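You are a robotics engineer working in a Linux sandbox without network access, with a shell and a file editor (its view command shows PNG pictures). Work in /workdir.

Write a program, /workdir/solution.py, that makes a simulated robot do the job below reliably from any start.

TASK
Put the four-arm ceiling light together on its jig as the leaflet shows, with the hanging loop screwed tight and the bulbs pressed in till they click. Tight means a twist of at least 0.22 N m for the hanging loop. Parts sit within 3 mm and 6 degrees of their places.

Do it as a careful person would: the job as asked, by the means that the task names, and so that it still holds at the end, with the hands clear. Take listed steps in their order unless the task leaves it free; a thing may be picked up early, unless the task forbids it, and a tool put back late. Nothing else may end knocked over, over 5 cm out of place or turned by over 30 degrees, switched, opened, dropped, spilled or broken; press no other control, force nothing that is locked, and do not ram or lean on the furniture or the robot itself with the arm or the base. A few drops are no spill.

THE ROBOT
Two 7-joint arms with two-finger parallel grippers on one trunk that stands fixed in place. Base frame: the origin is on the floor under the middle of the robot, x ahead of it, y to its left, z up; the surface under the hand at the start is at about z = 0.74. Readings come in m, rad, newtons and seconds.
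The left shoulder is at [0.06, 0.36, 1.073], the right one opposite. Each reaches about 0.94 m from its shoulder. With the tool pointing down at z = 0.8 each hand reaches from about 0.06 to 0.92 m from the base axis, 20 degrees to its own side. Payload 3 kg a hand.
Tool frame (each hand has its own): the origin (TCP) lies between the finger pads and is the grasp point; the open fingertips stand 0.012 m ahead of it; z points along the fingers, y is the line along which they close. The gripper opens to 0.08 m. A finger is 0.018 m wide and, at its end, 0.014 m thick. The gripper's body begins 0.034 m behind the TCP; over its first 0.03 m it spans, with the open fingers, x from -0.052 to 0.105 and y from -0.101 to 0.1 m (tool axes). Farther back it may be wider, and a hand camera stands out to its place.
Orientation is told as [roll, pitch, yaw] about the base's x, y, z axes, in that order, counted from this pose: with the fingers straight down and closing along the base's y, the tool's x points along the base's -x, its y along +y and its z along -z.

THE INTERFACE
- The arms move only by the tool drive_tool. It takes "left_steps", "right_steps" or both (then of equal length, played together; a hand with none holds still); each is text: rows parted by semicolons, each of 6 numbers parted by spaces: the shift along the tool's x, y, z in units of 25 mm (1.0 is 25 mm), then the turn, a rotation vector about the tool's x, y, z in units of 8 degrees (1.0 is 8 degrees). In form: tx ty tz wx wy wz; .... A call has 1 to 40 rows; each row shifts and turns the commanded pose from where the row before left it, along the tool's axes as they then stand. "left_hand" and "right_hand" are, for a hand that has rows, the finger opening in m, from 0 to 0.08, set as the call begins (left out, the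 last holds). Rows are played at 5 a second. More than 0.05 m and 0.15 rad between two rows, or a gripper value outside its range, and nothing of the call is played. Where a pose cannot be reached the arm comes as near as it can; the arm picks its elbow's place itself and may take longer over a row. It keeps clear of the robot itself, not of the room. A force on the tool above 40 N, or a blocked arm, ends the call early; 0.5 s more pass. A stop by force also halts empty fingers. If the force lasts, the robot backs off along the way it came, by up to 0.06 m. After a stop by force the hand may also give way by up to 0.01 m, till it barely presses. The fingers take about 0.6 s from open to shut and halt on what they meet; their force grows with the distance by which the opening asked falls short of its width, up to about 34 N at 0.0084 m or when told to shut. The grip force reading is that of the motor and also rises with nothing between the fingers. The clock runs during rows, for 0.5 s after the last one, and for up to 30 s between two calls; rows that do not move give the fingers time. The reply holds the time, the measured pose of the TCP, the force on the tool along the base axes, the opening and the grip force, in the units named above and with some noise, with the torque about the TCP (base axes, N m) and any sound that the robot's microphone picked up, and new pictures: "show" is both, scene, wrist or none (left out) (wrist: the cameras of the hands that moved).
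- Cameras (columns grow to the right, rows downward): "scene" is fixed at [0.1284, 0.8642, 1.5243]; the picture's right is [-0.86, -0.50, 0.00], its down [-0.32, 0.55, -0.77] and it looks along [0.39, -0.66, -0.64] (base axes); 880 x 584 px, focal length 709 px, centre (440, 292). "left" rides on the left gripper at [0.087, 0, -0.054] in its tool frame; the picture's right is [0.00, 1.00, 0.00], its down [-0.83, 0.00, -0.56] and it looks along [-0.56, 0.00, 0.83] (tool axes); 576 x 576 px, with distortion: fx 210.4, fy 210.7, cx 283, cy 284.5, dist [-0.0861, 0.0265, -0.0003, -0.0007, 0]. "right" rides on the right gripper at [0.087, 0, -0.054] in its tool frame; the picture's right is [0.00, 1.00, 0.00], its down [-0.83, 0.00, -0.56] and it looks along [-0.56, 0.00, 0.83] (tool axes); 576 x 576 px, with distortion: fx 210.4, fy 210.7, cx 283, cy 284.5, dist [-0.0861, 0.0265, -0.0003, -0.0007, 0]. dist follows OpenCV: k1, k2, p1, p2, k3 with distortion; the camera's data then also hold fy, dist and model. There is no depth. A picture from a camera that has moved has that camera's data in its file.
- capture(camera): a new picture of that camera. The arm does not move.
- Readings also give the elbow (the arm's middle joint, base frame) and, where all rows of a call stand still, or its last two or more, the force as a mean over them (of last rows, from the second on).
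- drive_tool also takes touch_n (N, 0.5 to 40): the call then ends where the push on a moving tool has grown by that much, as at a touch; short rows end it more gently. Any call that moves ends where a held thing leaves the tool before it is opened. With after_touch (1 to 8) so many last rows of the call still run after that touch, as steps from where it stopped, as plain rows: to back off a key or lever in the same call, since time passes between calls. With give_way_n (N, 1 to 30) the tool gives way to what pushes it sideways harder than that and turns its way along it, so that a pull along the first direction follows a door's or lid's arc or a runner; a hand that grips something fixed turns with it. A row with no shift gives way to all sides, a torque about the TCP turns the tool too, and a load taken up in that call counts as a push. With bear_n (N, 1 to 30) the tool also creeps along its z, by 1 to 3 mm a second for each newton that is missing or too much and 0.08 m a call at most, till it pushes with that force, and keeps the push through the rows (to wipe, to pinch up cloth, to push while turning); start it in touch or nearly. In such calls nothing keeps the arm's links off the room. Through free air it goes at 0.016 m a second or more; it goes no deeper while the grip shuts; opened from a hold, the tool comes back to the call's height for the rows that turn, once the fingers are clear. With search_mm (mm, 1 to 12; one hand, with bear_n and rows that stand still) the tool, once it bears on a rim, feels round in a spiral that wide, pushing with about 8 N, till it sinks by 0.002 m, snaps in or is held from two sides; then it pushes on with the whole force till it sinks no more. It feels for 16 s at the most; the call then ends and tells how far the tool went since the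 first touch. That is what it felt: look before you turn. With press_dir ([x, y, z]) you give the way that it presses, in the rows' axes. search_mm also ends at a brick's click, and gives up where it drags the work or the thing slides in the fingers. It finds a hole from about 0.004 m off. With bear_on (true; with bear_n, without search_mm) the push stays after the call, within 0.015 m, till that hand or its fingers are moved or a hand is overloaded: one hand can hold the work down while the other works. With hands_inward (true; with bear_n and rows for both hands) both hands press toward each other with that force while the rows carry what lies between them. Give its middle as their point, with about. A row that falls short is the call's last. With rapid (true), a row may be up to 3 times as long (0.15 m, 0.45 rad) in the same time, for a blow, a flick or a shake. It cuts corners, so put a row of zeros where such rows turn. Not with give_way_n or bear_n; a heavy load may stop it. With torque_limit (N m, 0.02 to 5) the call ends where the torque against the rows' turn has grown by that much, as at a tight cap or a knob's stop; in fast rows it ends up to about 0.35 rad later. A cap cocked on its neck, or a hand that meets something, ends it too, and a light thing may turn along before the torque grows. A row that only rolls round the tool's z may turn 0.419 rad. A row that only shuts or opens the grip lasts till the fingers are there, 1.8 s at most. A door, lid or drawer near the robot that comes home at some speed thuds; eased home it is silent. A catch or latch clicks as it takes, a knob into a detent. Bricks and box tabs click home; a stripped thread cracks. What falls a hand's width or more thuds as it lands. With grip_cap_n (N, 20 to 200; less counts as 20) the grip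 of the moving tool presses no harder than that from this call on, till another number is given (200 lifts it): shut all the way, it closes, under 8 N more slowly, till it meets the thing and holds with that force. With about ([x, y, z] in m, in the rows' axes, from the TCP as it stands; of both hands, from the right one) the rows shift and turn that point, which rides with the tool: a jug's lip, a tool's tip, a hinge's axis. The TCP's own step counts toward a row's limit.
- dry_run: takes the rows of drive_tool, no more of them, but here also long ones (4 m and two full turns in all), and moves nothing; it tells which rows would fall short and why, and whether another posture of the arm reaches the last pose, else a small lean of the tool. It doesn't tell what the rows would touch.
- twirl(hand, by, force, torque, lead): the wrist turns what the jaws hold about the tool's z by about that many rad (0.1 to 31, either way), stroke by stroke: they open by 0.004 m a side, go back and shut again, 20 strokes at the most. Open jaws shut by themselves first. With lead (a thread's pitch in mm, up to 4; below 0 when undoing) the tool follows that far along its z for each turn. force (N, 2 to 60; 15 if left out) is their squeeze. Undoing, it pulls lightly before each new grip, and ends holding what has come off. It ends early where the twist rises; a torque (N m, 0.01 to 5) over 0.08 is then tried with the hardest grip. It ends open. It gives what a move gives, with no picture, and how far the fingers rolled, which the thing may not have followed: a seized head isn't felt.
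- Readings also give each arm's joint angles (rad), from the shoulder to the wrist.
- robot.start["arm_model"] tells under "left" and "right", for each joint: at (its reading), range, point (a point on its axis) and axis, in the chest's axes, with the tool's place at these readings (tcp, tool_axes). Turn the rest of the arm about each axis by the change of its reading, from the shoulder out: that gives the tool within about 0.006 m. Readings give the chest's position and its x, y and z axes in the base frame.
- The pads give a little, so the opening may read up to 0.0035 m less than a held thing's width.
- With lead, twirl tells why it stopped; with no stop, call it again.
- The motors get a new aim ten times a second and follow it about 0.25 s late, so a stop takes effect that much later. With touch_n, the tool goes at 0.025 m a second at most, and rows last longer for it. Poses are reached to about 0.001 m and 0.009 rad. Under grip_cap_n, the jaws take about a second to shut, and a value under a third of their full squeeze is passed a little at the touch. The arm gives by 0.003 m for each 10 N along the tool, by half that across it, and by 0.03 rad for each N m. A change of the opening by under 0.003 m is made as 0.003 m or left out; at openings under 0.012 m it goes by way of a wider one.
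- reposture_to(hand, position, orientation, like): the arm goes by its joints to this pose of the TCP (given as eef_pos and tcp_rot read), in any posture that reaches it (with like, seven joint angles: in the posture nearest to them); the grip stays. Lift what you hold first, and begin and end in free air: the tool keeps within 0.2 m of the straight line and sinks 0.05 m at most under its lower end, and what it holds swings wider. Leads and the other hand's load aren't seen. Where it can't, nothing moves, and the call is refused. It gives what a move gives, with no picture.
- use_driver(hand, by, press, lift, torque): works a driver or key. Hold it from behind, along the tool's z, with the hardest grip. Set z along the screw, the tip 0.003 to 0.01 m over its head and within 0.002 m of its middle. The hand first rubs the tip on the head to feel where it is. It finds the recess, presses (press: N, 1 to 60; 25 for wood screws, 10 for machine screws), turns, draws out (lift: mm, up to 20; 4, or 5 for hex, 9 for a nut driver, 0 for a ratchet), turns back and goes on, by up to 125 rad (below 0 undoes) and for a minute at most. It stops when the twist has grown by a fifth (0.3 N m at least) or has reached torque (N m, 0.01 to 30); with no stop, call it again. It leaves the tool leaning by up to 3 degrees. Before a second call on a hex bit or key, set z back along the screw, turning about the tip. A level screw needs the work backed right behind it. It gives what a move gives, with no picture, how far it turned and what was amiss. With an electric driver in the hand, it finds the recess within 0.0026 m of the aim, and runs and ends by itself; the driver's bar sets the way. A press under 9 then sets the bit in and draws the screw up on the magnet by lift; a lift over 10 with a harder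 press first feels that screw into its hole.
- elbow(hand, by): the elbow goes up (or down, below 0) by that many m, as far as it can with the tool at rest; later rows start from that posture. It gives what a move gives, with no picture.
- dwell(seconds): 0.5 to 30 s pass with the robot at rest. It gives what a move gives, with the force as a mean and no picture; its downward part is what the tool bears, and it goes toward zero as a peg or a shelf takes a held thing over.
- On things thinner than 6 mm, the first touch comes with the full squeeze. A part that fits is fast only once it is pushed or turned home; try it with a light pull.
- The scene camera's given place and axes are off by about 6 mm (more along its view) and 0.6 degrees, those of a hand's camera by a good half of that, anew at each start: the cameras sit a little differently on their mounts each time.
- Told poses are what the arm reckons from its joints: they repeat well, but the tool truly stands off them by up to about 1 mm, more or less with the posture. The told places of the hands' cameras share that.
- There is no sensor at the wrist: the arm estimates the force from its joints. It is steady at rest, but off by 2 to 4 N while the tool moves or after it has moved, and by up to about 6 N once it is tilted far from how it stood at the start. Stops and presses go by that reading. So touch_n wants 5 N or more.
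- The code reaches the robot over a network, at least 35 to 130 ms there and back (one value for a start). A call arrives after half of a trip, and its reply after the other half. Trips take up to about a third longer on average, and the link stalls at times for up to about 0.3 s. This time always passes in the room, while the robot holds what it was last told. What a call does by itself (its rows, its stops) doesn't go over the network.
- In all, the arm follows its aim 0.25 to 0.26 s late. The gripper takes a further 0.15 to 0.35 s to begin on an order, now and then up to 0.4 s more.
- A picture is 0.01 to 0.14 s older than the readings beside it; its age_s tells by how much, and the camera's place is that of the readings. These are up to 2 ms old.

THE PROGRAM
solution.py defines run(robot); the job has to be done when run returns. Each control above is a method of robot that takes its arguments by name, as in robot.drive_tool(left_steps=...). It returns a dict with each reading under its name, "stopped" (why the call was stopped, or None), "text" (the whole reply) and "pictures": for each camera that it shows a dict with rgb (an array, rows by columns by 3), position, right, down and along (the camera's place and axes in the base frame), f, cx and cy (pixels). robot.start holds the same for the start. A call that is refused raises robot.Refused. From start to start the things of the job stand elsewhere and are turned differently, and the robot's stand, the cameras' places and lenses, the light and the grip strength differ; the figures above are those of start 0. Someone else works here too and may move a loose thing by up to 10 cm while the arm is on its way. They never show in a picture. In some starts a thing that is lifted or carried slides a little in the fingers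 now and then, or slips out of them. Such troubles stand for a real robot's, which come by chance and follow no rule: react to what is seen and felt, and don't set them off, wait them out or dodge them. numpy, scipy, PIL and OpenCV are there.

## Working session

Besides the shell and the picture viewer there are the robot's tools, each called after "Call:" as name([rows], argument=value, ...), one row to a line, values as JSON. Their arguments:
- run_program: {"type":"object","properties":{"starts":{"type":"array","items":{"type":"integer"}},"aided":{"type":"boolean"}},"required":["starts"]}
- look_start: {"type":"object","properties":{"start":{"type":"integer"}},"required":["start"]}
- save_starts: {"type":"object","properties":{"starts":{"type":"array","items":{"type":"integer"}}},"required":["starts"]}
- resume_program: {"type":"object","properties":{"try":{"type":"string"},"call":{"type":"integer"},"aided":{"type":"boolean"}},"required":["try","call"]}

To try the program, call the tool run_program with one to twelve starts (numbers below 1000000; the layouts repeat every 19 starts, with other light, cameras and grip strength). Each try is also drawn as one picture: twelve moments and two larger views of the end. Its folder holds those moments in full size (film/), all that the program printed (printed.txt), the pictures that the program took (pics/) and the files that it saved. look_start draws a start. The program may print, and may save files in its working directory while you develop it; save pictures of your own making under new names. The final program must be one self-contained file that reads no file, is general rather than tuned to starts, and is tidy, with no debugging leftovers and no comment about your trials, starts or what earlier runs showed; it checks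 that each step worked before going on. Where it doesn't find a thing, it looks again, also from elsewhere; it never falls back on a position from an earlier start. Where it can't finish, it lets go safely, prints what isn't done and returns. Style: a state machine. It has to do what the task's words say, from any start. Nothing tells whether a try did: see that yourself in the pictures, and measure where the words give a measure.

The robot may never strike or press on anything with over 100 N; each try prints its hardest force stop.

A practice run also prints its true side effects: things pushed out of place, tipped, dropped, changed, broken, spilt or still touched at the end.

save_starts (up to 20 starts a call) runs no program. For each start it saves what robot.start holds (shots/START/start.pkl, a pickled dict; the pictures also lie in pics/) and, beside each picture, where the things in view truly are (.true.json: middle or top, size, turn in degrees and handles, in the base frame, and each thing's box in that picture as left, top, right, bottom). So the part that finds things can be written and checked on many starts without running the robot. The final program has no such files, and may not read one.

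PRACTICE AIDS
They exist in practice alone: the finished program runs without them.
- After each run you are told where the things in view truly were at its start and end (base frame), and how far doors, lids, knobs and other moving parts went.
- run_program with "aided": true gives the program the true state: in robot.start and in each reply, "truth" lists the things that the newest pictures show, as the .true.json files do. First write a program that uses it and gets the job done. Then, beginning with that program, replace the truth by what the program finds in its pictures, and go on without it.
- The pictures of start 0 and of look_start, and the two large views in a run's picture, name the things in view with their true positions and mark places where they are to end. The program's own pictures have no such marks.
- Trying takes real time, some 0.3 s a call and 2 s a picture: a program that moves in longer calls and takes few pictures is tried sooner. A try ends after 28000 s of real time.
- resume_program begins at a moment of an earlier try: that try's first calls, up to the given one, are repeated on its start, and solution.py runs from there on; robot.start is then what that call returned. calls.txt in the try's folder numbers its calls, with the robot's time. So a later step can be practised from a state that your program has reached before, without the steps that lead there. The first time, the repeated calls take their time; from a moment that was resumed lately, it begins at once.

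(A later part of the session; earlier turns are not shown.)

```bash
cd /workdir; cat src/f_find.py src/g_hand.py
```

```text
# ----------------------------------------------------------------- finding

LAYERS = np.array([3, 8, 13, 19, 26, 33, 40, 52, 66, 146]) * MM
GRID = 3 * MM


class Rest:
    """One way in which a shape rests on the bench.

    tilt: degrees by which its axis leans from the vertical.
    period: the turn about the vertical after which it looks the same (0 if it is round).
    spins: turns about the vertical that its colours alone cannot tell apart.
    lowest: the height from which its colour stands out against the bench.
    slack: how freely its height and slope may vary, as when it is propped on something."""

    def __init__(self, shape, tilt=0, period=360, spins=(0,), lowest=0.0, slack=None):
        self.shape, self.period, self.spins = shape, period * DEG, spins
        self.slack = float(tilt != 0) if slack is None else slack
        self.place = pose(rotation=turn(X * tilt * DEG))
        corner = apply(self.place, shape.points)[:, 2].min() if tilt else 0
        self.place[:3, 3] = np.r_[-apply(self.place, shape.middle)[:2], -corner]
        self.probes = self.pick_probes(LAYERS[LAYERS > lowest])

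    def pick_probes(self, layers):
        """For each of its colours, points on the layers that should have it and points that should not."""
        ticks = np.arange(-self.shape.radius - 9 * MM, self.shape.radius + 9 * MM, 2 * MM)
        points = np.stack(np.meshgrid(ticks, ticks, layers), -1).reshape(-1, 3)
        own = apply(inverse(self.place), points)
        away = self.shape.distance(own)
        plan = apply(self.place, self.shape.points[self.shape.colours != WOOD])[:, :2]
        aside = cKDTree(plan).query(points[:, :2])[0] > 3.5 * MM
        chance, probes = np.random.default_rng(0), []
        for colour in {solid.colour for solid in self.shape.solids} - {WOOD}:
            near = np.min([s.distance(own) for s in self.shape.solids if s.colour == colour], 0)
            inside = points[(near < -0.6 * MM) & (away > -8 * MM) & (away < 0)]
            outside = points[aside & (near > 4 * MM) & (near < 10 * MM)]
            probes.append((colour, *[chance.permutation(p)[:60] for p in (inside, outside)]))
        return probes

    def at(self, spot, yaw):
        return pose(np.r_[spot[:2], BENCH], turn(Z * yaw)) @ self.place

    def ways(self, place, off, slack=1.0):
        """The ways in which a pose of this rest may be wrong, if it is known to about off."""
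        middle, slack = apply(place, self.shape.middle), slack * self.slack
        ways = shifts(X * off, Y * off)
        if self.period:
            ways += turns(middle, Z * off / self.shape.radius)
        if slack:
            level_axes = [unit(np.cross(Z, place[:3, 2]))] if abs(place[2, 2]) < 0.7 else [X, Y]
            ways += shifts(Z * slack * MM) + turns(middle, *np.array(level_axes) * slack * 4 * DEG)
            ways += turns(middle, place[:3, 2] * slack * 2 * DEG) if self.shape in (ARM, LOOP) else []
        return ways


class Thing:
    """A thing of known shape where it was last seen."""

    def __init__(self, rest, place, score=0.0):
        self.rest, self.shape, self.place, self.score = rest, rest.shape, place, score
        self.failures = []      # poses of the tool at which it could not be taken
        self.set_aside = 0      # how often it has been put down elsewhere

    @property
    def middle(self):
        return apply(self.place, self.shape.middle)

    def overlaps(self, other, share):
        if np.linalg.norm(self.middle - other.middle) > self.shape.radius + other.shape.radius:
            return False
        return any(np.mean(b.shape.distance(apply(inverse(b.place) @ a.place, a.shape.points)) < 2 * MM) > share
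                   for a, b in ((self, other), (other, self)))


def agreement(views, masks, low, high, heights, cell):
    """Layer by layer over a grid: the mean colours of the views that see each point, and their weight."""
    grid = np.stack(np.meshgrid(*[np.arange(a, b, cell) for a, b in zip(low, high)], [0], indexing="ij"), -1)
    grid = grid[:, :, 0].astype(np.float32)
    for height in heights:
        grid[..., 2] = BENCH + height
        total, weights = np.zeros((*grid.shape[:2], 4), np.float32), np.zeros(grid.shape[:2], np.float32)
        for view, mask in zip(views, masks):
            bounds = np.clip((view.eye[:2, None] + [-0.6, 0.6] - np.c_[low]) / cell, 0, None).astype(int)
            area = slice(*bounds[0]), slice(*bounds[1])
            uv, offset = view.project(grid[area]), grid[area] - view.eye.astype(np.float32)
            weight = sample(mask, uv, cv2.INTER_NEAREST) / (1 + (np.einsum("ijk,ijk->ij", offset, offset) / 0.2) ** 4)
            total[area] += sample(view.colours, uv) * weight[..., None]
            weights[area] += weight
        yield total / (weights[..., None] + 0.02), weights


class Layers:
    """The colours that the views agree on over a part of the bench, apart from the known things."""

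    RIM = 48    # cells added round the grid

    def __init__(self, views, low, high, known):
        self.low = np.array(low)
        agreed, striking = [], []
        for mean, weights in agreement(views, [view.beside(known) for view in views], low, high, LAYERS, GRID):
            mean = cv2.copyMakeBorder(mean[..., :3], *[self.RIM] * 4, cv2.BORDER_REPLICATE)
            agreed.append(np.uint8(mean))
            striking.append(np.uint8(mean - 0.8 * cv2.blur(mean, (41, 41)) > 70))
        self.agreed, self.striking = (np.moveaxis(maps, -1, 0).copy() for maps in (agreed, striking))
        self.size = weights.shape

    def matches(self, rest):
        """The poses at which a resting shape suits the colours, each with its score."""
        best, best_yaw = np.zeros(self.size), np.zeros(self.size)
        for yaw in np.arange(0, rest.period, 5 * MM / rest.shape.radius) if rest.period else [0.0]:
            likely = True
            for colour, inside, _ in rest.probes:
                hits = sum(self.striking[colour, k, i:i + self.size[0], j:j + self.size[1]]
                           for k, i, j in self.steps(inside[:10], yaw))
                likely = likely & (hits >= 5)
            cells = np.nonzero(likely)
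            score = np.min([self.mean(colour, inside, cells, yaw) - 0.8 * self.mean(colour, outside, cells, yaw)
                            for colour, inside, outside in rest.probes], 0)
            best_yaw[cells] = np.where(score > best[cells], yaw, best_yaw[cells])
            best[cells] = np.maximum(best[cells], score)
        peaks = np.argwhere((best == ndimage.maximum_filter(best, 11)) & (best > 0.28))
        return [(rest.at(self.low + cell * GRID, best_yaw[tuple(cell)]), best[tuple(cell)]) for cell in peaks]

    def steps(self, points, yaw):
        across = np.rint(points @ turn(Z * yaw)[:2].T / GRID).astype(int) + self.RIM
        return np.c_[np.searchsorted(LAYERS, points[:, 2]), across]

    def mean(self, colour, points, cells, yaw):
        k, i, j = self.steps(points, yaw).T
        return self.agreed[colour, k, cells[0][:, None] + i, cells[1][:, None] + j].mean(1) / 255


def best_views(views, point, count=5):
    """The nearest views that show a point."""
    showing = [view for view in views if view.shows(view.project(point[None]))[0]]
    return sorted(showing, key=lambda view: np.linalg.norm(view.eye - point))[:count]


def around(things, middle, reach=0.2):
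    return [(t.shape, t.place) for t in things if np.linalg.norm(t.middle - middle) < reach]


def verified(thing, views, known, spins=(0,), off=3 * MM):
    """Fits a thing to the nearest views, starting from several headings.  Tells whether they show it."""
    near, others = best_views(views, thing.middle), around(known, thing.middle)

    def fitted(place, count):
        return measure(thing.shape, place, near[:count], thing.rest.ways(place, off), others)

    count = 2 if len(spins) > 2 else 4
    tries = [fitted(turned_about(thing.place, Z * spin * DEG, thing.middle), count) for spin in spins]
    thing.place, thing.score = max(tries, key=lambda fit: fit[1])
    if thing.score > 0.25:
        thing.place, thing.score = fitted(thing.place, len(near))
    return thing.score > 0.42


def find(views, wanted, low, high, known=()):
    """Looks between two corners of the bench for so many things of each shape, beside the known ones."""
    layers, found = None, []
    for rest in RESTS:
        missing = wanted.get(rest.shape, 0) - sum(thing.shape is rest.shape for thing in found)
        misses = 0
        if missing > 0 and (layers is None or found and rest.shape is LOOP):
            layers = Layers(views, low, high, [*known, *found])
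        for place, _ in sorted(layers.matches(rest) if missing > 0 else [], key=lambda match: -match[1]):
            thing, sure = Thing(rest, place), [*known, *found]
            if any(thing.overlaps(other, 0.3) for other in sure):
                continue
            if verified(thing, views, sure, rest.spins) and not any(thing.overlaps(other, 0.08) for other in sure):
                found.append(thing)
                missing -= 1
            else:
                misses += 1
            if missing == 0 or misses == 10:
                break
    return found


RESTS = [Rest(JIG, period=0.1, spins=range(0, 90, 9), lowest=45 * MM), Rest(RACK, period=90),
         Rest(SLEEVE, period=0, lowest=0.1),
         Rest(ARM), Rest(COLUMN, period=0), Rest(LOOP, 103, spins=range(0, 360, 30)), Rest(DISH, period=0),
         Rest(BULB, 90, spins=(0, 180)), Rest(TUBE, period=0, lowest=35 * MM),
         Rest(LOOP, 87, spins=range(0, 360, 30), slack=2), Rest(BULB, 90, spins=(0, 180), slack=3),
         Rest(ARM, 88), Rest(ARM, -88), Rest(COLUMN, 107.5), Rest(TUBE, 90, period=180)]
UPRIGHT = {shape: Rest(shape, period=360 * (shape in (ARM, LOOP))) for shape in (ARM, COLUMN, LOOP, DISH, TUBE, BULB)}


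def resting(shape, place):
    """The rest and pose into which a shape settles when it is let go on the bench at about this pose."""
    rest = max((rest for rest in RESTS if rest.shape is shape and rest.slack <= 1),
               key=lambda rest: 2 * rest.place[2, 2] * place[2, 2] + (shape is ARM) * rest.place[2, 1] * place[2, 1]
               - rest.place[2, 2] ** 2)
    axis = 0 if rest.place[2, 2] > 0.7 else 2
    return rest, rest.at(apply(place, shape.middle), heading(place[:3, axis]) - heading(rest.place[:3, axis]))


# ------------------------------------------------------------------- hands

class Chain:
    """The kinematics of one arm, for many postures at once."""

    def __init__(self, model, chest):
        self.rest, self.limits = np.array(model["at"]), np.array(model["range"])
        self.points, self.axes = np.array(model["point"]) + chest, unit(np.array(model["axis"]))
        self.mirror = -np.sign(self.axes[0, 2])
        self.tool = pose(model["tcp"] + chest, Rotation.from_matrix(np.transpose(model["tool_axes"])).as_matrix())

    def forward(self, angles):
        """Tool poses, and the points and axes of the joints."""
        frames = np.tile(np.eye(4), (len(angles), 1, 1))
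        points, axes = [], []
        for point, axis, by in zip(self.points, self.axes, (angles - self.rest).T):
            points.append(frames[:, :3, :3] @ point + frames[:, :3, 3])
            axes.append(frames[:, :3, :3] @ axis)
            joint = np.tile(np.eye(4), (len(angles), 1, 1))
            joint[:, :3, :3] = Rotation.from_rotvec(by[:, None] * axis).as_matrix()
            joint[:, :3, 3] = point - joint[:, :3, :3] @ point
            frames = frames @ joint
        return frames @ self.tool, np.stack(points, 1), np.stack(axes, 1)

    def solve(self, tools):
        """Postures with the elbow up for tool poses, and how far each stays from the joints' limits."""
        tools = np.reshape(tools, (-1, 4, 4))
        wrists = tools[:, :3, 3] - 0.2 * tools[:, :3, 2] - self.points[0]
        angles = np.tile([0.0, 0.4, 0.0, 2.0, 0.0, 0.9, 0.0], (len(tools), 1))
        angles[:, 0] = -self.mirror * np.arctan2(wrists[:, 1], wrists[:, 0])
        angles[:, 6] = angles[:, 0] + self.mirror * np.arctan2(-tools[:, 0, 1], tools[:, 1, 1])
        for _ in range(22):
            reached, points, axes = self.forward(angles)
            turning = Rotation.from_matrix(tools[:, :3, :3] @ reached[:, :3, :3].transpose(0, 2, 1)).as_rotvec()
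            error = np.c_[tools[:, :3, 3] - reached[:, :3, 3], 0.3 * turning]
            slopes = np.concatenate([np.cross(axes, reached[:, None, :3, 3] - points), 0.3 * axes], 2)
            slopes[:, 2] = 0
            step = np.linalg.solve(slopes @ slopes.transpose(0, 2, 1) + 2e-4 * np.eye(7), slopes @ error[..., None])
            angles += np.clip(step[..., 0], -0.4, 0.4)
            angles[:, :6] = np.clip(angles[:, :6], *self.limits[:6].T)
        middle = self.limits[6].mean()
        angles[:, 6] = middle + wrap(angles[:, 6] - middle)
        leeway = np.minimum(angles - self.limits[:, 0], self.limits[:, 1] - angles)
        leeway[:, [3, 5]] = np.minimum(leeway[:, [3, 5]], angles[:, [3, 5]] - [0.5, 0.1])    # straight elbow, wrist
        return angles, np.where(np.linalg.norm(error, axis=1) < MM, leeway.min(1), -1.0)


def between(start, end, share):
    swing = turn_vector(end[:3, :3] @ start[:3, :3].T)
    return pose(start[:3, 3] + share * (end[:3, 3] - start[:3, 3]), turn(share * swing) @ start[:3, :3])


def stepped(path, stride, swing):
    """The poses along a path, no farther apart than stride and swing."""
    poses = [path[0]]
    for start, end in zip(path, path[1:]):
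        change = inverse(start) @ end
        count = max(np.linalg.norm(change[:3, 3]) / stride, np.linalg.norm(turn_vector(change[:3, :3])) / swing)
        count = max(1, math.ceil(count - 1e-6))
        poses += [between(start, end, (k + 1) / count) for k in range(count)]
    return poses


def rows_of(poses):
    changes = [inverse(start) @ end for start, end in zip(poses, poses[1:])]
    rows = [np.r_[c[:3, 3] / (25 * MM), turn_vector(c[:3, :3]) / (8 * DEG)] for c in changes]
    return "; ".join(" ".join(f"{value:.5f}" for value in row) for row in rows)


class Hand:
    """One arm with its gripper and camera."""

    def __init__(self, robot, side):
        self.robot, self.side = robot, side
        self.chain = Chain(robot.start["arm_model"][side], np.array(robot.start["chest position"]))
        self.mount = np.eye(4)
        self.heard_click = False
        self.outward = 1 if side == "left" else -1
        self.parking = self.mirrored(0.30, 0.60, 1.15)
        self.read(robot.start)
        self.aim = self.tool

    def mirrored(self, x, y, z, yaw=0, pitch=0):
        """A pose that is told for the left hand (in degrees), for this hand."""
        return pose([x, y * self.outward, z], tool_rotation(yaw * DEG * self.outward, pitch * DEG))

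    @property
    def parked(self):
        return apart(self.tool[:3, 3], self.parking[:3, 3]) < 0.03

    def read(self, reply):
        def reading(name):
            return np.array(reply[f"{self.side}_{name}"], float)

        roll, pitch, yaw = reading("tcp_rot")
        self.tool = pose(reading("eef_pos"), tool_rotation(yaw, pitch, roll))
        self.angles, self.width = reading("joint angles"), float(reading("width"))
        self.force = reading("mean force" if f"{self.side}_mean force" in reply else "wrist_force")
        self.torque = reading("torque")
        self.reply = reply
        self.heard_click = self.heard_click or "heard: snap" in reply["text"]
        self.stopped = reply["stopped"] or ("out of reach" if "hand out of reach" in reply["text"] else "")
        return reply

    def drive(self, path, stride=0.04, swing=0.13, opening=None, rest=0, **options):
        """Moves through the poses, then rests for some rows.  Tells whether it got to the end."""
        poses = stepped([self.aim, *path], stride, swing)
        poses += poses[-1:] * rest
        if opening is not None:
            options[f"{self.side}_hand"] = float(np.clip(opening, 0, 0.08))
        for first in range(0, len(poses) - 1, 40):
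            self.read(self.robot.drive_tool(**{f"{self.side}_steps": rows_of(poses[first:first + 41])}, **options))
            if self.stopped:
                self.aim = self.tool
                return False
        self.aim = poses[-1]
        return True

    def rise(self, by, **options):
        return self.drive([shifted(self.aim, Z * by)], stride=0.012, **options)

    def lower(self, tool, touch=7):
        """Goes slowly to a pose, or till it touches something.  Tells how far above the pose it is."""
        self.drive([tool], stride=0.004, rest=1, touch_n=touch)
        return self.tool[2, 3] - tool[2, 3]

    def grip(self, opening):
        self.drive([], rest=1, opening=opening)

    def spin(self, angle, swing, **options):
        """Turns about the tool's own axis."""
        return self.drive([self.aim @ pose(rotation=turn(Z * angle * k / 3)) for k in (1, 2, 3)], swing=swing, **options)

    def straighten(self):
        """Takes up the usual posture, if the arm has left it.  The hand must be in free air."""
        (angles,), (leeway,) = self.chain.solve([self.tool])
        if leeway > 0 and np.abs(angles - self.angles).max() > 0.6:
            try:
                self.read(self.robot.reposture_to(hand=self.side, position=self.tool[:3, 3].tolist(), like=angles.tolist(),
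                                                  orientation=list(self.reply[f"{self.side}_tcp_rot"])))
            except self.robot.Refused:
                return
            self.aim = self.tool

    def look(self):
        self.drive([], rest=2, show="wrist")
        view = View(self.reply["pictures"][self.side], self.tool, self.width, self.mount)
        view.side = self.side
        return view
```

```bash
cd /workdir; cat src/h_space.py src/i_plan.py
```

```text
# -------------------------------------------------------------- free space

CELL = 2 * MM
MAP_LOW, MAP_HIGH = np.array([0.28, -0.92]), np.array([1.12, 0.92])
MARGINS = np.array([0, 2, 4, 6, 10, 16, 24]) * MM
CARD_SLOPE = 2.4    # a leaflet leans back: its rise for each unit behind its foot


def disc(radius):
    return cv2.getStructuringElement(cv2.MORPH_ELLIPSE, (2 * radius + 1,) * 2)


def cells_of(points):
    """Indices into the flattened maps of the bench."""
    rows, columns = np.rint((MAP_HIGH - MAP_LOW) / CELL).astype(int)
    i = np.clip((points[..., 0] - MAP_LOW[0]) / CELL + 0.5, 0, rows - 1).astype(np.int32)
    return i * columns + np.clip((points[..., 1] - MAP_LOW[1]) / CELL + 0.5, 0, columns - 1).astype(np.int32)


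def map_clutter(views, known):
    """Two maps of the bench: the heights of the things of unknown shape, and where the bench is bare."""
    def layers(things, heights):
        masks = [view.beside(things) for view in views]
        return agreement(views, masks, MAP_LOW, MAP_HIGH - CELL, heights, 2 * CELL)

    def opened(mask):
        return cv2.morphologyEx(np.uint8(mask), cv2.MORPH_OPEN, np.ones((3, 3))) > 0

    _, in_view = next(layers([], [0.0]))
    ground, _ = next(layers(known, [4 * MM]))
    standing = opened((ground[..., 3] > 65) | (in_view < 0.1))
    bare = ~standing & (cv2.blur(ground[..., BLACK], (5, 5)) < 100)
    across = MAP_LOW[1] + np.arange(bare.shape[1]) * 2 * CELL
    bare &= (across < max(thing.middle[1] for thing in known)) & (across > min(thing.middle[1] for thing in known))
    top = np.zeros(standing.shape, np.float32)
    heights = np.array([4, 14, 24, 34, 46, 60, 80, 100, 120, 140, 165, 190, 220, 250, 280, 300]) * MM
    for (mean, weights), above in zip(layers(known, heights[:-1]), heights[1:]):
        foreign = np.where(weights < 0.1, 255, mean[..., 3])
        standing = opened(standing & (foreign > 100))
        top[standing & (foreign > 170)] = above
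    top = cv2.morphologyEx(top, cv2.MORPH_OPEN, np.ones((3, 3)))
    _, _, boxes, _ = cv2.connectedComponentsWithStats(np.uint8(opened(ground[..., 3] > 120))[:180])
    for column, row, wide, deep, _ in boxes[1:]:
        if wide * 2 * CELL > 0.25 and deep * 2 * CELL > 0.04 and row > 25:
            area = slice(row - 2, None), slice(column, column + wide)
            card = ground[area][..., 3] > 120
            foot = ndimage.grey_opening(np.pad(opened(card).argmax(0), 20, constant_values=len(card)), 21)[20:-20]
            behind = (np.arange(len(card))[:, None] - foot + 0.5) * 2 * CELL
            top[area] = np.clip(behind * CARD_SLOPE, 0, heights[-1])
    top[0] = 0
    top = cv2.dilate(top, np.ones((3, 3)))
    return [np.kron(coarse, np.ones((2, 2), coarse.dtype)) for coarse in (top, bare)]


def box_points(low, high, step):
    return Block(WOOD, low, high).surface(step * MM).astype(np.float32)


def ball_points(radius, count):
    height = np.linspace(-1, 1, count)
    angle = np.arange(count) * math.pi * (3 - math.sqrt(5))
    ring = np.sqrt(1 - height ** 2)
    return radius * np.c_[ring * np.cos(angle), ring * np.sin(angle), height]


@functools.lru_cache
def finger_points(opening):
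    """Points on the surface of both fingers, in the tool frame."""
    sections = finger_sections(opening)
    weights = [[(1 - a) * (1 - b), (1 - a) * b, a * b, a * (1 - b)]
               for a in np.linspace(0, 1, 6) for b in np.linspace(0, 1, 5)]
    rim = np.array([w for w in weights if min(w) == 0])
    shares = np.linspace(0, 1, 5)[1:, None, None, None, None]
    slices = (sections[:, :-1] * (1 - shares) + sections[:, 1:] * shares).reshape(-1, 4, 3)
    return np.vstack([*(weights @ sections[:, 0]), *(rim @ slices)]).astype(np.float32)


HAND_POINTS = np.vstack([
    box_points((-21, -102, -70), (21, 102, -34), 6),        # the gripper's body
    box_points((-24, -101, -160), (24, 101, -70), 10),
    box_points((-26, -50, -65), (26, 50, -36), 8),
    box_points((-32, -40, -105), (32, 40, -65), 10),
    box_points((-54, -18, -84), (-26, 18, -44), 7),         # its plug
    box_points((32, -8, -98), (76, 8, -70), 7),             # the camera's bracket
    box_points((76, -15, -85), (114, 15, -48), 7),          # the camera
    *[circle(48 * MM, -depth * MM, 12 * MM)[0].astype(np.float32) for depth in range(104, 200, 12)]])
LINK_POINTS = ball_points(48 * MM, 40).astype(np.float32)


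class Terrain:
    """A map of heights.  What is clear of it can also be lifted straight up."""

    def __init__(self, clutter, things):
        top = np.where(clutter > 0, BENCH + clutter, 0).astype(np.float32)
        for thing in things:
            points = apply(thing.place, thing.shape.points)
            np.maximum.at(top.reshape(-1), cells_of(points), points[:, 2])
        top = cv2.morphologyEx(top, cv2.MORPH_CLOSE, np.ones((3, 3)))
        self.top = top
        self.grown = [cv2.dilate(top, disc(round(margin / CELL))).ravel() + np.float32(margin) for margin in MARGINS]

    def room(self, points):
        """The margin that each set of points keeps from everything on the bench; below 0 if none."""
        cells, heights = cells_of(points), points[..., 2]
        room, going = np.full(len(points), -1.0), np.arange(len(points))
        for margin, top in zip(MARGINS, self.grown):
            going = going[(heights[going] > top[cells[going]]).all(1)]
            room[going] = margin
        return room


def carried(tools, points):
    """Points of the tool frame at many poses of the tool."""
    tools = tools.astype(np.float32)
    return points.astype(np.float32) @ tools[:, :3, :3].transpose(0, 2, 1) + tools[:, None, :3, 3]


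def tightness(room):
    return np.where(room < 0, np.inf, (6 * MM / (room + 2 * MM)) ** 2)


def crowding(tools, terrain, near=None, seats=None):
    """How little room the hand has at each pose.

    near: the fingers and their load, in the tool frame.
    seats: for each pose, the spot on the light round which the parts are made to pass the hand."""
    cost = np.where(tools[:, 2, 2] < -math.cos(66 * DEG), 0.0, np.inf)
    for which in np.array_split(np.arange(len(tools)), len(tools) // 200 + 1):
        if near is not None:
            cost[which] += tightness(terrain.room(carried(tools[which], near)))
        which = which[cost[which] < np.inf]
        body = carried(tools[which], HAND_POINTS)
        if seats is not None:
            body[np.linalg.norm(body[..., :2] - seats[which, None, :2].astype(np.float32), axis=-1) < 36 * MM, 2] = 9
        cost[which] += np.where(body[..., 2].min(1) > BENCH + 4 * MM, 2 * tightness(terrain.room(body)), np.inf)
    return cost


def strain(chain, tools, terrain, costs):
    """Adds to the costs of poses how near the joints come to their limits and the links to the bench."""
    going, total = np.flatnonzero(costs < np.inf), np.full(len(tools), np.inf)
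    if len(going):
        angles, leeway = chain.solve(tools[going])
        _, joints, _ = chain.forward(angles)
        flange, wrist, elbow = tools[going, :3, 3] - 0.2 * tools[going, :3, 2], joints[:, 5], joints[:, 3]
        middles = np.stack([flange, *[wrist + (elbow - wrist) * k / 5 for k in range(4)]], 1)
        links = (middles[:, :, None].astype(np.float32) + LINK_POINTS).reshape(len(going), -1, 3)
        clear = (leeway > 0.06) & (terrain.room(links) == MARGINS[-1]) & (links[..., 2].min(1) > BENCH + 0.03)
        total[going[clear]] = costs[going[clear]] + (0.15 / leeway[clear]) ** 2
    return total


def route(chain, start, end, terrain, near):
    """Poses that lead up from start, across as low as is safe, and down to end; or None."""
    floor = max(min(start[2, 3], end[2, 3]), BENCH + 0.07)
    heights = np.arange(floor, max(floor + 0.01, BENCH + 0.43), 0.035)
    ends = [pose(np.r_[tool[:2, 3], max(height, tool[2, 3])], tool[:3, :3]) for tool in (start, end) for height in heights]
    angles, leeway = (each.reshape(2, len(heights), -1) for each in chain.solve(ends))
    best, best_cost = None, np.inf
    for k, height in enumerate(heights):
        tops = [max(np.flatnonzero(np.cumprod(leeway[side, :k + 1, 0] > 0.06)), default=0) for side in (0, 1)]
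        first, last = angles[0, tops[0]], angles[1, tops[1]]
        middle = chain.forward((first + last)[None] / 2)[0][0]
        middle[2, 3] = max(middle[2, 3], height)
        for pull in (0, 0.15):
            via, via_leeway = chain.solve([shifted(middle, -pull * level(heading(middle[:3, 3] - chain.points[0])))])
            if via_leeway[0] < 0.06:
                continue
            postures = np.vstack([np.linspace(a, b, math.ceil(np.abs(b - a) @ JOINT_STEPS) + 2)
                                  for a, b in ((first, via[0]), (via[0], last))])
            path = chain.forward(postures)[0]
            cost = strain(chain, path, terrain, crowding(path, terrain, near)).max() + 1.5 * (height - floor) + 2 * pull
            if carried(path, near)[..., 2].min() > BENCH + 0.015 and cost < best_cost:
                best, best_cost = [ends[tops[0]], *path[1:-1], ends[len(heights) + tops[1]], end], cost
        if best_cost < 1.5 * (height - floor) + 0.45:
            break
    return best


JOINT_STEPS = np.array([22, 18, 0, 14, 7, 7, 7])    # poses on a route for each rad of a joint


# ---------------------------------------------------------------- planning

class Grip:
    """A way to hold a part, in millimetres and degrees.

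    along, aside: where the tool stands, along the part's axis and off it.
    skew: by how much the fingers are turned from closing square across a lying part.
    tips: how far they stay over the bench at least.
    fits: whether the part can be put on the light like this, or only be moved."""

    def __init__(self, along, width, pitch, gap, cost, fits, aside=0, skew=0, tips=2):
        self.along, self.width, self.aside, self.tips = along * MM, width * MM, aside * MM, tips * MM
        self.pitch, self.skew, self.cost, self.fits = pitch * DEG, skew * DEG, cost, fits
        self.opening = min(self.width + 2 * gap * MM, 0.08)

    def tool(self, place, yaw):
        point = apply(place, Z * self.along) + level(yaw + math.pi / 2) * self.aside
        lowest = BENCH + self.tips + 12 * MM * math.cos(self.pitch) + 9 * MM * abs(math.sin(self.pitch))
        return pose(np.r_[point[:2], max(point[2], lowest)], tool_rotation(yaw, self.pitch))

    def tools(self, place):
        yaws = YAWS if stands(place) else heading(place[:3, 2]) + self.skew + np.array([0, math.pi])
        return [self.tool(place, yaw) for yaw in yaws]


LEANS = (0, -20, 20, -35, 35, 45)
SLIGHT = (0, -12, 12)
YAWS = np.arange(24) * 15 * DEG


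def grips(along, width, cost=0.0, pitches=LEANS, fitting=(), **how):
    """Grips at several pitches, with wide and narrow gaps between the open fingers and the part."""
    upright = fitting[0] if fitting else 0
    return [Grip(along, width, pitch, gap, cost + extra + 0.4 * ((pitch - upright * (pitch in fitting)) / 35) ** 2,
                 pitch in fitting, **how)
            for pitch in pitches for gap, extra in ((7, 0), (3.5, 0.8), (2, 2.5))]


def mirrored(along, width, cost, pitches=LEANS, aside=0, skew=0, square=0, tips=2):
    return [grip for sign in (-1, 1)
            for grip in grips(along, width, cost, pitches, aside=sign * aside, skew=square + sign * skew, tips=tips)]


STANDING_GRIPS = {
    ARM: grips(66, 16.9, fitting=LEANS),
    COLUMN: grips(79, 24, fitting=LEANS),
    DISH: (grips(17, 57.4, fitting=LEANS)
           + grips(0, 57.4, 1.5, tips=10)                   # over a leg of the jig
           + mirrored(0, 4.5, 3, SLIGHT, aside=26.5, tips=10)),     # by the wall
    TUBE: grips(34, 23.5, fitting=LEANS) + grips(47, 23.5, 1.5, (0, -20, 20))}
LYING_GRIPS = {
    ARM: grips(62, 16.9) + mirrored(62, 24, 2, skew=25),
    COLUMN: grips(42, 33.6, fitting=(45,)),
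    TUBE: grips(30, 23.5, fitting=(45,)) + grips(20.6, 41.2, 1.5, skew=90),
    LOOP: (grips(8, 20.9, fitting=(45,)) + mirrored(6, 25, 1.5, skew=25)
           + grips(4, 20.9, 3, tips=10) + mirrored(4, 25, 4, skew=25, tips=10)
           + grips(31.7, 32.2, 2, SLIGHT, tips=1) + mirrored(31.7, 32.2, 2, SLIGHT, skew=35, tips=1)    # by the ring
           + grips(24, 47.8, 3, skew=90, tips=1)),          # end to end
    BULB: (grips(29, 24.8, fitting=(45, 35)) + mirrored(28, 31, 1.5, skew=25) + grips(27, 24.8, 3, tips=10)
           + grips(3, 9.4, 2)                               # by the cap
           + grips(29.2, 58.5, 2.5, skew=90) + mirrored(29.2, 58.5, 4, skew=10, square=90)
           + mirrored(29.2, 73, 5, aside=7, square=90) + mirrored(29.2, 73, 5, aside=7, skew=10, square=90)
           + mirrored(29.2, 73, 5, aside=7, skew=-10, square=90))}


def stands(place):
    return place[2, 2] > 0.7


def grips_for(shape, place):
    return (STANDING_GRIPS if stands(place) else LYING_GRIPS).get(shape, [])


class Move:
    """A plan to take a thing with a hand and to put it at a goal: on a seat of the light, or aside."""

    def __init__(self, cost=np.inf, thing=None, hand=None, grip=None, tool=None, goal=None, seat=None):
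        self.cost, self.thing, self.hand, self.grip, self.tool = cost, thing, hand, grip, tool
        self.goal, self.seat = goal, seat

    @property
    def hold(self):
        """The pose of the thing in the tool frame."""
        return inverse(self.tool) @ self.thing.place


def cheapest(moves):
    return min([Move(), *moves], key=lambda move: move.cost)


def takes(hands, thing, terrain, fitting=False, enough=0.0):
    """The ways in which the hands can take a thing, the best first.

    Grips that cost more in themselves than one already found, by over enough, are left out."""
    choice, moves = [grip for grip in grips_for(thing.shape, thing.place) if grip.fits or not fitting], []
    for tier in sorted({int(grip.cost) for grip in choice}):
        if cheapest(moves).cost + enough < tier:
            break
        batch = [(grip, np.array(grip.tools(thing.place))) for grip in choice if int(grip.cost) == tier]
        used = [grip for grip, tools in batch for _ in tools]
        costs = np.concatenate([grip.cost + crowding(tools, terrain, finger_points(grip.opening)) for grip, tools in batch])
        tools = np.vstack([tools for _, tools in batch])
        for failed in thing.failures:
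            costs += 3 * (np.abs(tools - failed).max((1, 2)) < 0.3)
        for hand in hands:
            moves += [Move(cost, thing, hand, grip, tool)
                      for cost, grip, tool in zip(strain(hand.chain, tools, terrain, costs), used, tools) if cost < np.inf]
    return sorted(moves, key=lambda move: move.cost)


def distinct(moves, count):
    """The first moves that differ in their hand or in how the thing sits in it, apart from a round thing's turn."""
    chosen = []
    for move in moves:
        axes = slice(0 if move.thing.shape is ARM else 2, 3)
        if len(chosen) < count and all(other.hand is not move.hand or np.abs(other.hold - move.hold)[:3, axes].max() > 0.1
                                       for other in chosen):
            chosen.append(move)
    return chosen


def best_seating(hand, shape, holds, seats, terrain):
    """Of all holds (with their costs), seats and turns on them the least awkward: its cost, hold, goal and seat."""
    spins = [pose(rotation=turn(Z * yaw)) for yaw in ([0] if shape is ARM else YAWS)]
    ways = [(k, seat.place @ spin, seat) for k in range(len(holds)) for seat in seats for spin in spins]
    tools = np.array([goal @ inverse(holds[k][1]) for k, goal, _ in ways])
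    costs = crowding(tools, terrain, seats=np.array([goal[:3, 3] for _, goal, _ in ways]))
    costs = strain(hand.chain, tools, terrain, costs + [holds[k][0] for k, _, _ in ways])
    return costs.min(), *ways[costs.argmin()]


def plan_fitting(hands, thing, seats, terrain):
    """The best move that takes a thing straight to one of the seats."""
    best, options = Move(), takes(hands, thing, terrain, True, 2)
    if thing.shape is ARM:
        for move in options:
            move.cost += 2.5 * (move.hold[0, 0] > 0.55)     # its bar would be hidden behind the fingers
    options = distinct(sorted(options, key=lambda move: move.cost), 80 if thing.shape is ARM else 8)
    for hand in hands:
        own = [move for move in options if move.hand is hand and move.cost < best.cost]
        if own:
            cost, k, goal, seat = best_seating(hand, thing.shape, [(m.cost, m.hold) for m in own], seats, terrain)
            best = cheapest([best, Move(cost, thing, hand, own[k].grip, own[k].tool, goal, seat)])
    return best


def open_spots(terrain, bare, radius, middle):
    """Spots of the bare bench with room for a thing of this radius, the roomiest and nearest first."""
    room = cv2.distanceTransform(np.uint8(np.pad(bare & (terrain.top == 0), 1)), cv2.DIST_L2, 5)[1:-1, 1:-1] * CELL
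    spots = MAP_LOW + np.argwhere(np.ones_like(room[::10, ::10])) * 10 * CELL
    room = room[::10, ::10].ravel() - radius
    worth = np.where(room > 0.025, np.minimum(room, 0.07) - 0.06 * np.linalg.norm(spots - middle[:2], axis=1), -np.inf)
    chosen = []
    while len(chosen) < 16 and worth.max() > -np.inf:
        chosen.append(spots[worth.argmax()])
        worth[np.linalg.norm(spots - chosen[-1], axis=1) < 0.085] = -np.inf
    return chosen


def plan_aside(hands, thing, seats, terrain, later_terrain, bare):
    """The best move that sets a thing down where it can be taken later and fitted to one of the seats."""
    options, best = distinct(takes(hands, thing, terrain, enough=2), 12), Move()
    spots = open_spots(later_terrain, bare, thing.shape.radius, thing.middle) if options else []
    for rest in [rest for rest in RESTS if rest.shape is thing.shape and rest.slack <= 1 and spots]:
        places = np.array([rest.at(spot, yaw) for spot in spots for yaw in YAWS[::2]])
        if stands(thing.place) and not stands(places[0]):
            continue
        later = np.min([cost_from(hand, thing.shape, places, seats, later_terrain) for hand in hands], 0)
        later = later + np.linalg.norm(places[:, :2, 3] - thing.middle[:2], axis=1)
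        for take in options:
            if take.cost + later.min() + 0.3 < best.cost:
                tools = places @ inverse(take.hold)
                costs = take.cost + later + crowding(tools, terrain, finger_points(take.grip.opening))
                costs = strain(take.hand.chain, tools, terrain, costs)
                best = cheapest([best, Move(costs.min(), thing, take.hand, take.grip, take.tool, places[costs.argmin()])])
    return best


def cost_from(hand, shape, places, seats, terrain):
    """What it would cost a hand to fit a part from each of the places (twelve headings at each spot)."""
    grip = min(grips_for(shape, places[0]), key=lambda grip: (not grip.fits, grip.cost))
    tools = np.array([grip.tool(place, heading(place[:3, 0 if stands(place) else 2])) for place in places])
    costs = strain(hand.chain, tools, terrain, crowding(tools, terrain, finger_points(grip.opening)))
    if stands(places[0]):
        costs = np.repeat(costs.reshape(-1, 12).min(1), 12)
    if not grip.fits:
        return costs + 5
    spins = [pose(rotation=turn(Z * yaw)) for yaw in (YAWS if shape is ARM else [0])]
    holds = [(0, inverse(tools[0]) @ places[0] @ spin) for spin in spins]
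    return costs + min(best_seating(hand, shape, holds, seats, terrain)[0], 4)


def viewpoints(hands, spot, terrain, count):
    """The hand that can best look at a spot of the bench from several sides, with its poses."""
    tools = np.array([pose(np.r_[spot[:2], BENCH + height] - back * level(yaw), tool_rotation(yaw))
                      for back, height in ((0.04, 0.16), (0.05, 0.23), (0.17, 0.19), (0.28, 0.24)) for yaw in YAWS])
    eyes = tools[:, :3, 3] + 0.087 * tools[:, :3, 0]
    near = crowding(tools, terrain, finger_points(0.08)) + 6 * np.linalg.norm(eyes - np.r_[spot[:2], BENCH], axis=1)
    choices = []
    for hand in hands:
        costs, chosen, total = strain(hand.chain, tools, terrain, near), [], 0
        for _ in range(count):
            best = costs.argmin()
            chosen, total = chosen + [tools[best]] * int(costs[best] < np.inf), total + min(costs[best], 20)
            costs = costs + 3 * np.exp(-(np.linalg.norm(eyes - eyes[best], axis=1) / 0.12) ** 2)
        order = np.argsort(hand.chain.solve(chosen)[0][:, 6]) if chosen else []
        choices.append((total + 1.5 * hand.parked, hand, [chosen[k] for k in order]))
    return min(choices, key=lambda choice: choice[0])[1:]


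def plan_screwing(hands, ring, terrain):
    """The hand that can best turn the loop in half turns, and the yaw at which its strokes end."""
    tools = np.array([pose(ring, tool_rotation(yaw)) for yaw in YAWS])
    choices = []
    for hand in hands:
        costs = strain(hand.chain, tools, terrain, crowding(tools, terrain))
        for k, yaw in enumerate(YAWS):
            choices.append((np.roll(costs, 3 - k)[:17].max(), hand, yaw))
    return min(choices, key=lambda choice: choice[0])[1:]
```

```bash
cd /workdir; cat src/j_bench.py
```

```text
# --------------------------------------------------------------- the bench

NAMES = {ARM: "arm", COLUMN: "column", LOOP: "hanging loop", DISH: "dish", TUBE: "candle tube", BULB: "bulb"}
ORDER = list(NAMES)
WANTED = {JIG: 1, RACK: 1, SLEEVE: 1, ARM: 4, COLUMN: 1, LOOP: 1, DISH: 4, TUBE: 4, BULB: 4}
EASY = 3.0      # a move of this cost is made without looking for a better way
SHOWN = 0.33    # the share of its outline by which a thing is seen to be where it was
HARD = 6.0      # over this cost, neighbours are moved to make room


class Seat:
    """The place of one part on the light.  It rests on the part of another seat, or on the jig."""

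    def __init__(self, jig, shape, offset, under=None):
        self.jig, self.shape, self.offset, self.under = jig, shape, offset, under
        self.part = None

    @property
    def place(self):
        return self.jig.place @ self.offset


class Bench:
    """All that is known of the bench: fixtures, loose parts and the light so far."""

    def __init__(self, things, clutter=None, bare=None):
        self.things, self.clutter, self.bare = things, clutter, bare
        self.open_to_the_end = []
        self.jig = next(thing for thing in things if thing.shape is JIG)
        arms = [Seat(self.jig, ARM, pose(level(a) * SOCKET_RADIUS + Z * POST_TOP, turn(Z * a))) for a in QUARTERS]
        column = Seat(self.jig, COLUMN, pose(Z * HUB_TOP))
        self.seats = [*arms, column, Seat(self.jig, LOOP, pose(Z * (HUB_TOP + COLUMN_TOP)), column)]
        for shape, height in ((DISH, CUP_TOP), (TUBE, DISH_FLOOR), (BULB, BULB_FOOT)):
            self.seats += [Seat(self.jig, shape, arm.offset @ pose(Z * height), arm) for arm in arms]

    def loose(self, *shapes):
        fitted = [seat.part for seat in self.seats]
        return [thing for thing in self.things if thing.shape in (shapes or ORDER) and thing not in fitted]

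    def open_seats(self, *shapes):
        return [seat for seat in self.seats if seat.part is None and seat.shape in (shapes or ORDER)]

    def missing(self):
        counts = {shape: count - sum(thing.shape is shape for thing in self.things) for shape, count in WANTED.items()}
        return {shape: count for shape, count in counts.items() if count > 0}

    def missing_parts(self):
        return [shape for shape in self.missing() if shape in ORDER]

    def forget(self, thing):
        self.things.remove(thing)
        for seat in self.seats:
            seat.part = None if seat.part is thing else seat.part

    def support(self, thing, views, ways):
        """Fits a thing to the views, which moves it only if they show it.  None if it is out of their sight."""
        others = around([other for other in self.things if other is not thing], thing.middle)
        in_sight = Outline(thing.shape, thing.place, views, others).levers
        if len(in_sight) < 25:
            return None
        place, support = measure(thing.shape, thing.place, views, ways, others)
        if support > SHOWN:
            thing.place = place
        return support

    def recheck(self, views, things):
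        """Forgets those of the things that are no longer where the views should show them, and returns them."""
        gone = []
        for thing in things:
            near = best_views(views, thing.middle, 3)
            support = self.support(thing, near, thing.rest.ways(thing.place, 2 * MM))
            if support is not None and support < SHOWN:
                gone.append(thing)
        for thing in gone:
            self.forget(thing)
        return gone

    def update(self, views, low, high):
        """Brings what is known between two corners of the bench up to date."""
        movable = self.loose(*ORDER, RACK, SLEEVE)
        self.recheck(views, [thing for thing in movable if np.all((low < thing.middle[:2]) & (thing.middle[:2] < high))])
        self.things += find(views, self.missing(), low, high, self.things)

    def terrain(self, *without):
        return Terrain(self.clutter, [thing for thing in self.things if thing not in without])

    def terrain_in_turn(self, thing, *without):
        """The terrain round a part once the light has grown up to its step."""
        steps = ORDER[:ORDER.index(thing.shape) + (WANTED[thing.shape] > 1)]
        grown = self.open_seats(*steps) if steps else []
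        return Terrain(self.clutter, [t for t in self.things if t is not thing and t not in without] + grown)

    def aside(self, hands, thing):
        return plan_aside(hands, thing, self.open_seats(thing.shape), self.terrain(thing),
                          self.terrain_in_turn(thing), self.bare)

    def freeing_move(self, hands, thing, cost):
        """A move that sets aside a neighbour which makes a part hard or impossible to take, or None."""
        near = sorted((other for other in self.loose() if other is not thing and other.set_aside < 2),
                      key=lambda other: np.linalg.norm(other.middle - thing.middle))
        near = [other for other in near if np.linalg.norm(other.middle - thing.middle) < 0.19]
        for gone in [[other] for other in near] + [near] * (len(near) > 1):
            freed = cheapest(takes(hands, thing, self.terrain(thing, *gone))).cost
            if freed + EASY < cost:
                move = cheapest(self.aside(hands, other) for other in gone)
                if freed + move.cost + 1 < cost:
                    return move
        return None

    def aside_or_freeing(self, hands, thing):
        move = self.aside(hands, thing)
        return (self.freeing_move(hands, thing, move.cost) if move.cost > HARD else None) or move

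    def clearing_move(self, hands):
        """A move that takes a part out of the way before the light shuts it in, or None."""
        for thing in self.loose():
            if apart(thing.middle, self.jig.middle) > 0.3 or thing in self.open_to_the_end:
                continue
            gone = self.loose(*ORDER[:ORDER.index(thing.shape)]) if thing.shape is not ARM else []
            later = cheapest(takes(hands, thing, self.terrain_in_turn(thing, *gone))).cost
            if later > EASY:
                move = self.aside_or_freeing(hands, thing)
                if move.cost < later:
                    return move
            self.open_to_the_end.append(thing)
        return None

    def fitting_move(self, hands):
        """The best move for the step that the light has come to: it fits a part or helps to."""
        shape = self.open_seats()[0].shape
        seats, parts = self.open_seats(shape), self.loose(shape)
        direct = Move()
        for thing in parts:
            direct = cheapest([direct, plan_fitting(hands, thing, seats, self.terrain(thing))])
            if direct.cost < EASY / 2:
                break
        if direct.cost < EASY:
            return direct
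        relay = cheapest(self.aside_or_freeing(hands, thing) for thing in parts if thing.set_aside < 3)
        return direct if direct.cost < relay.cost + 2 else relay
```

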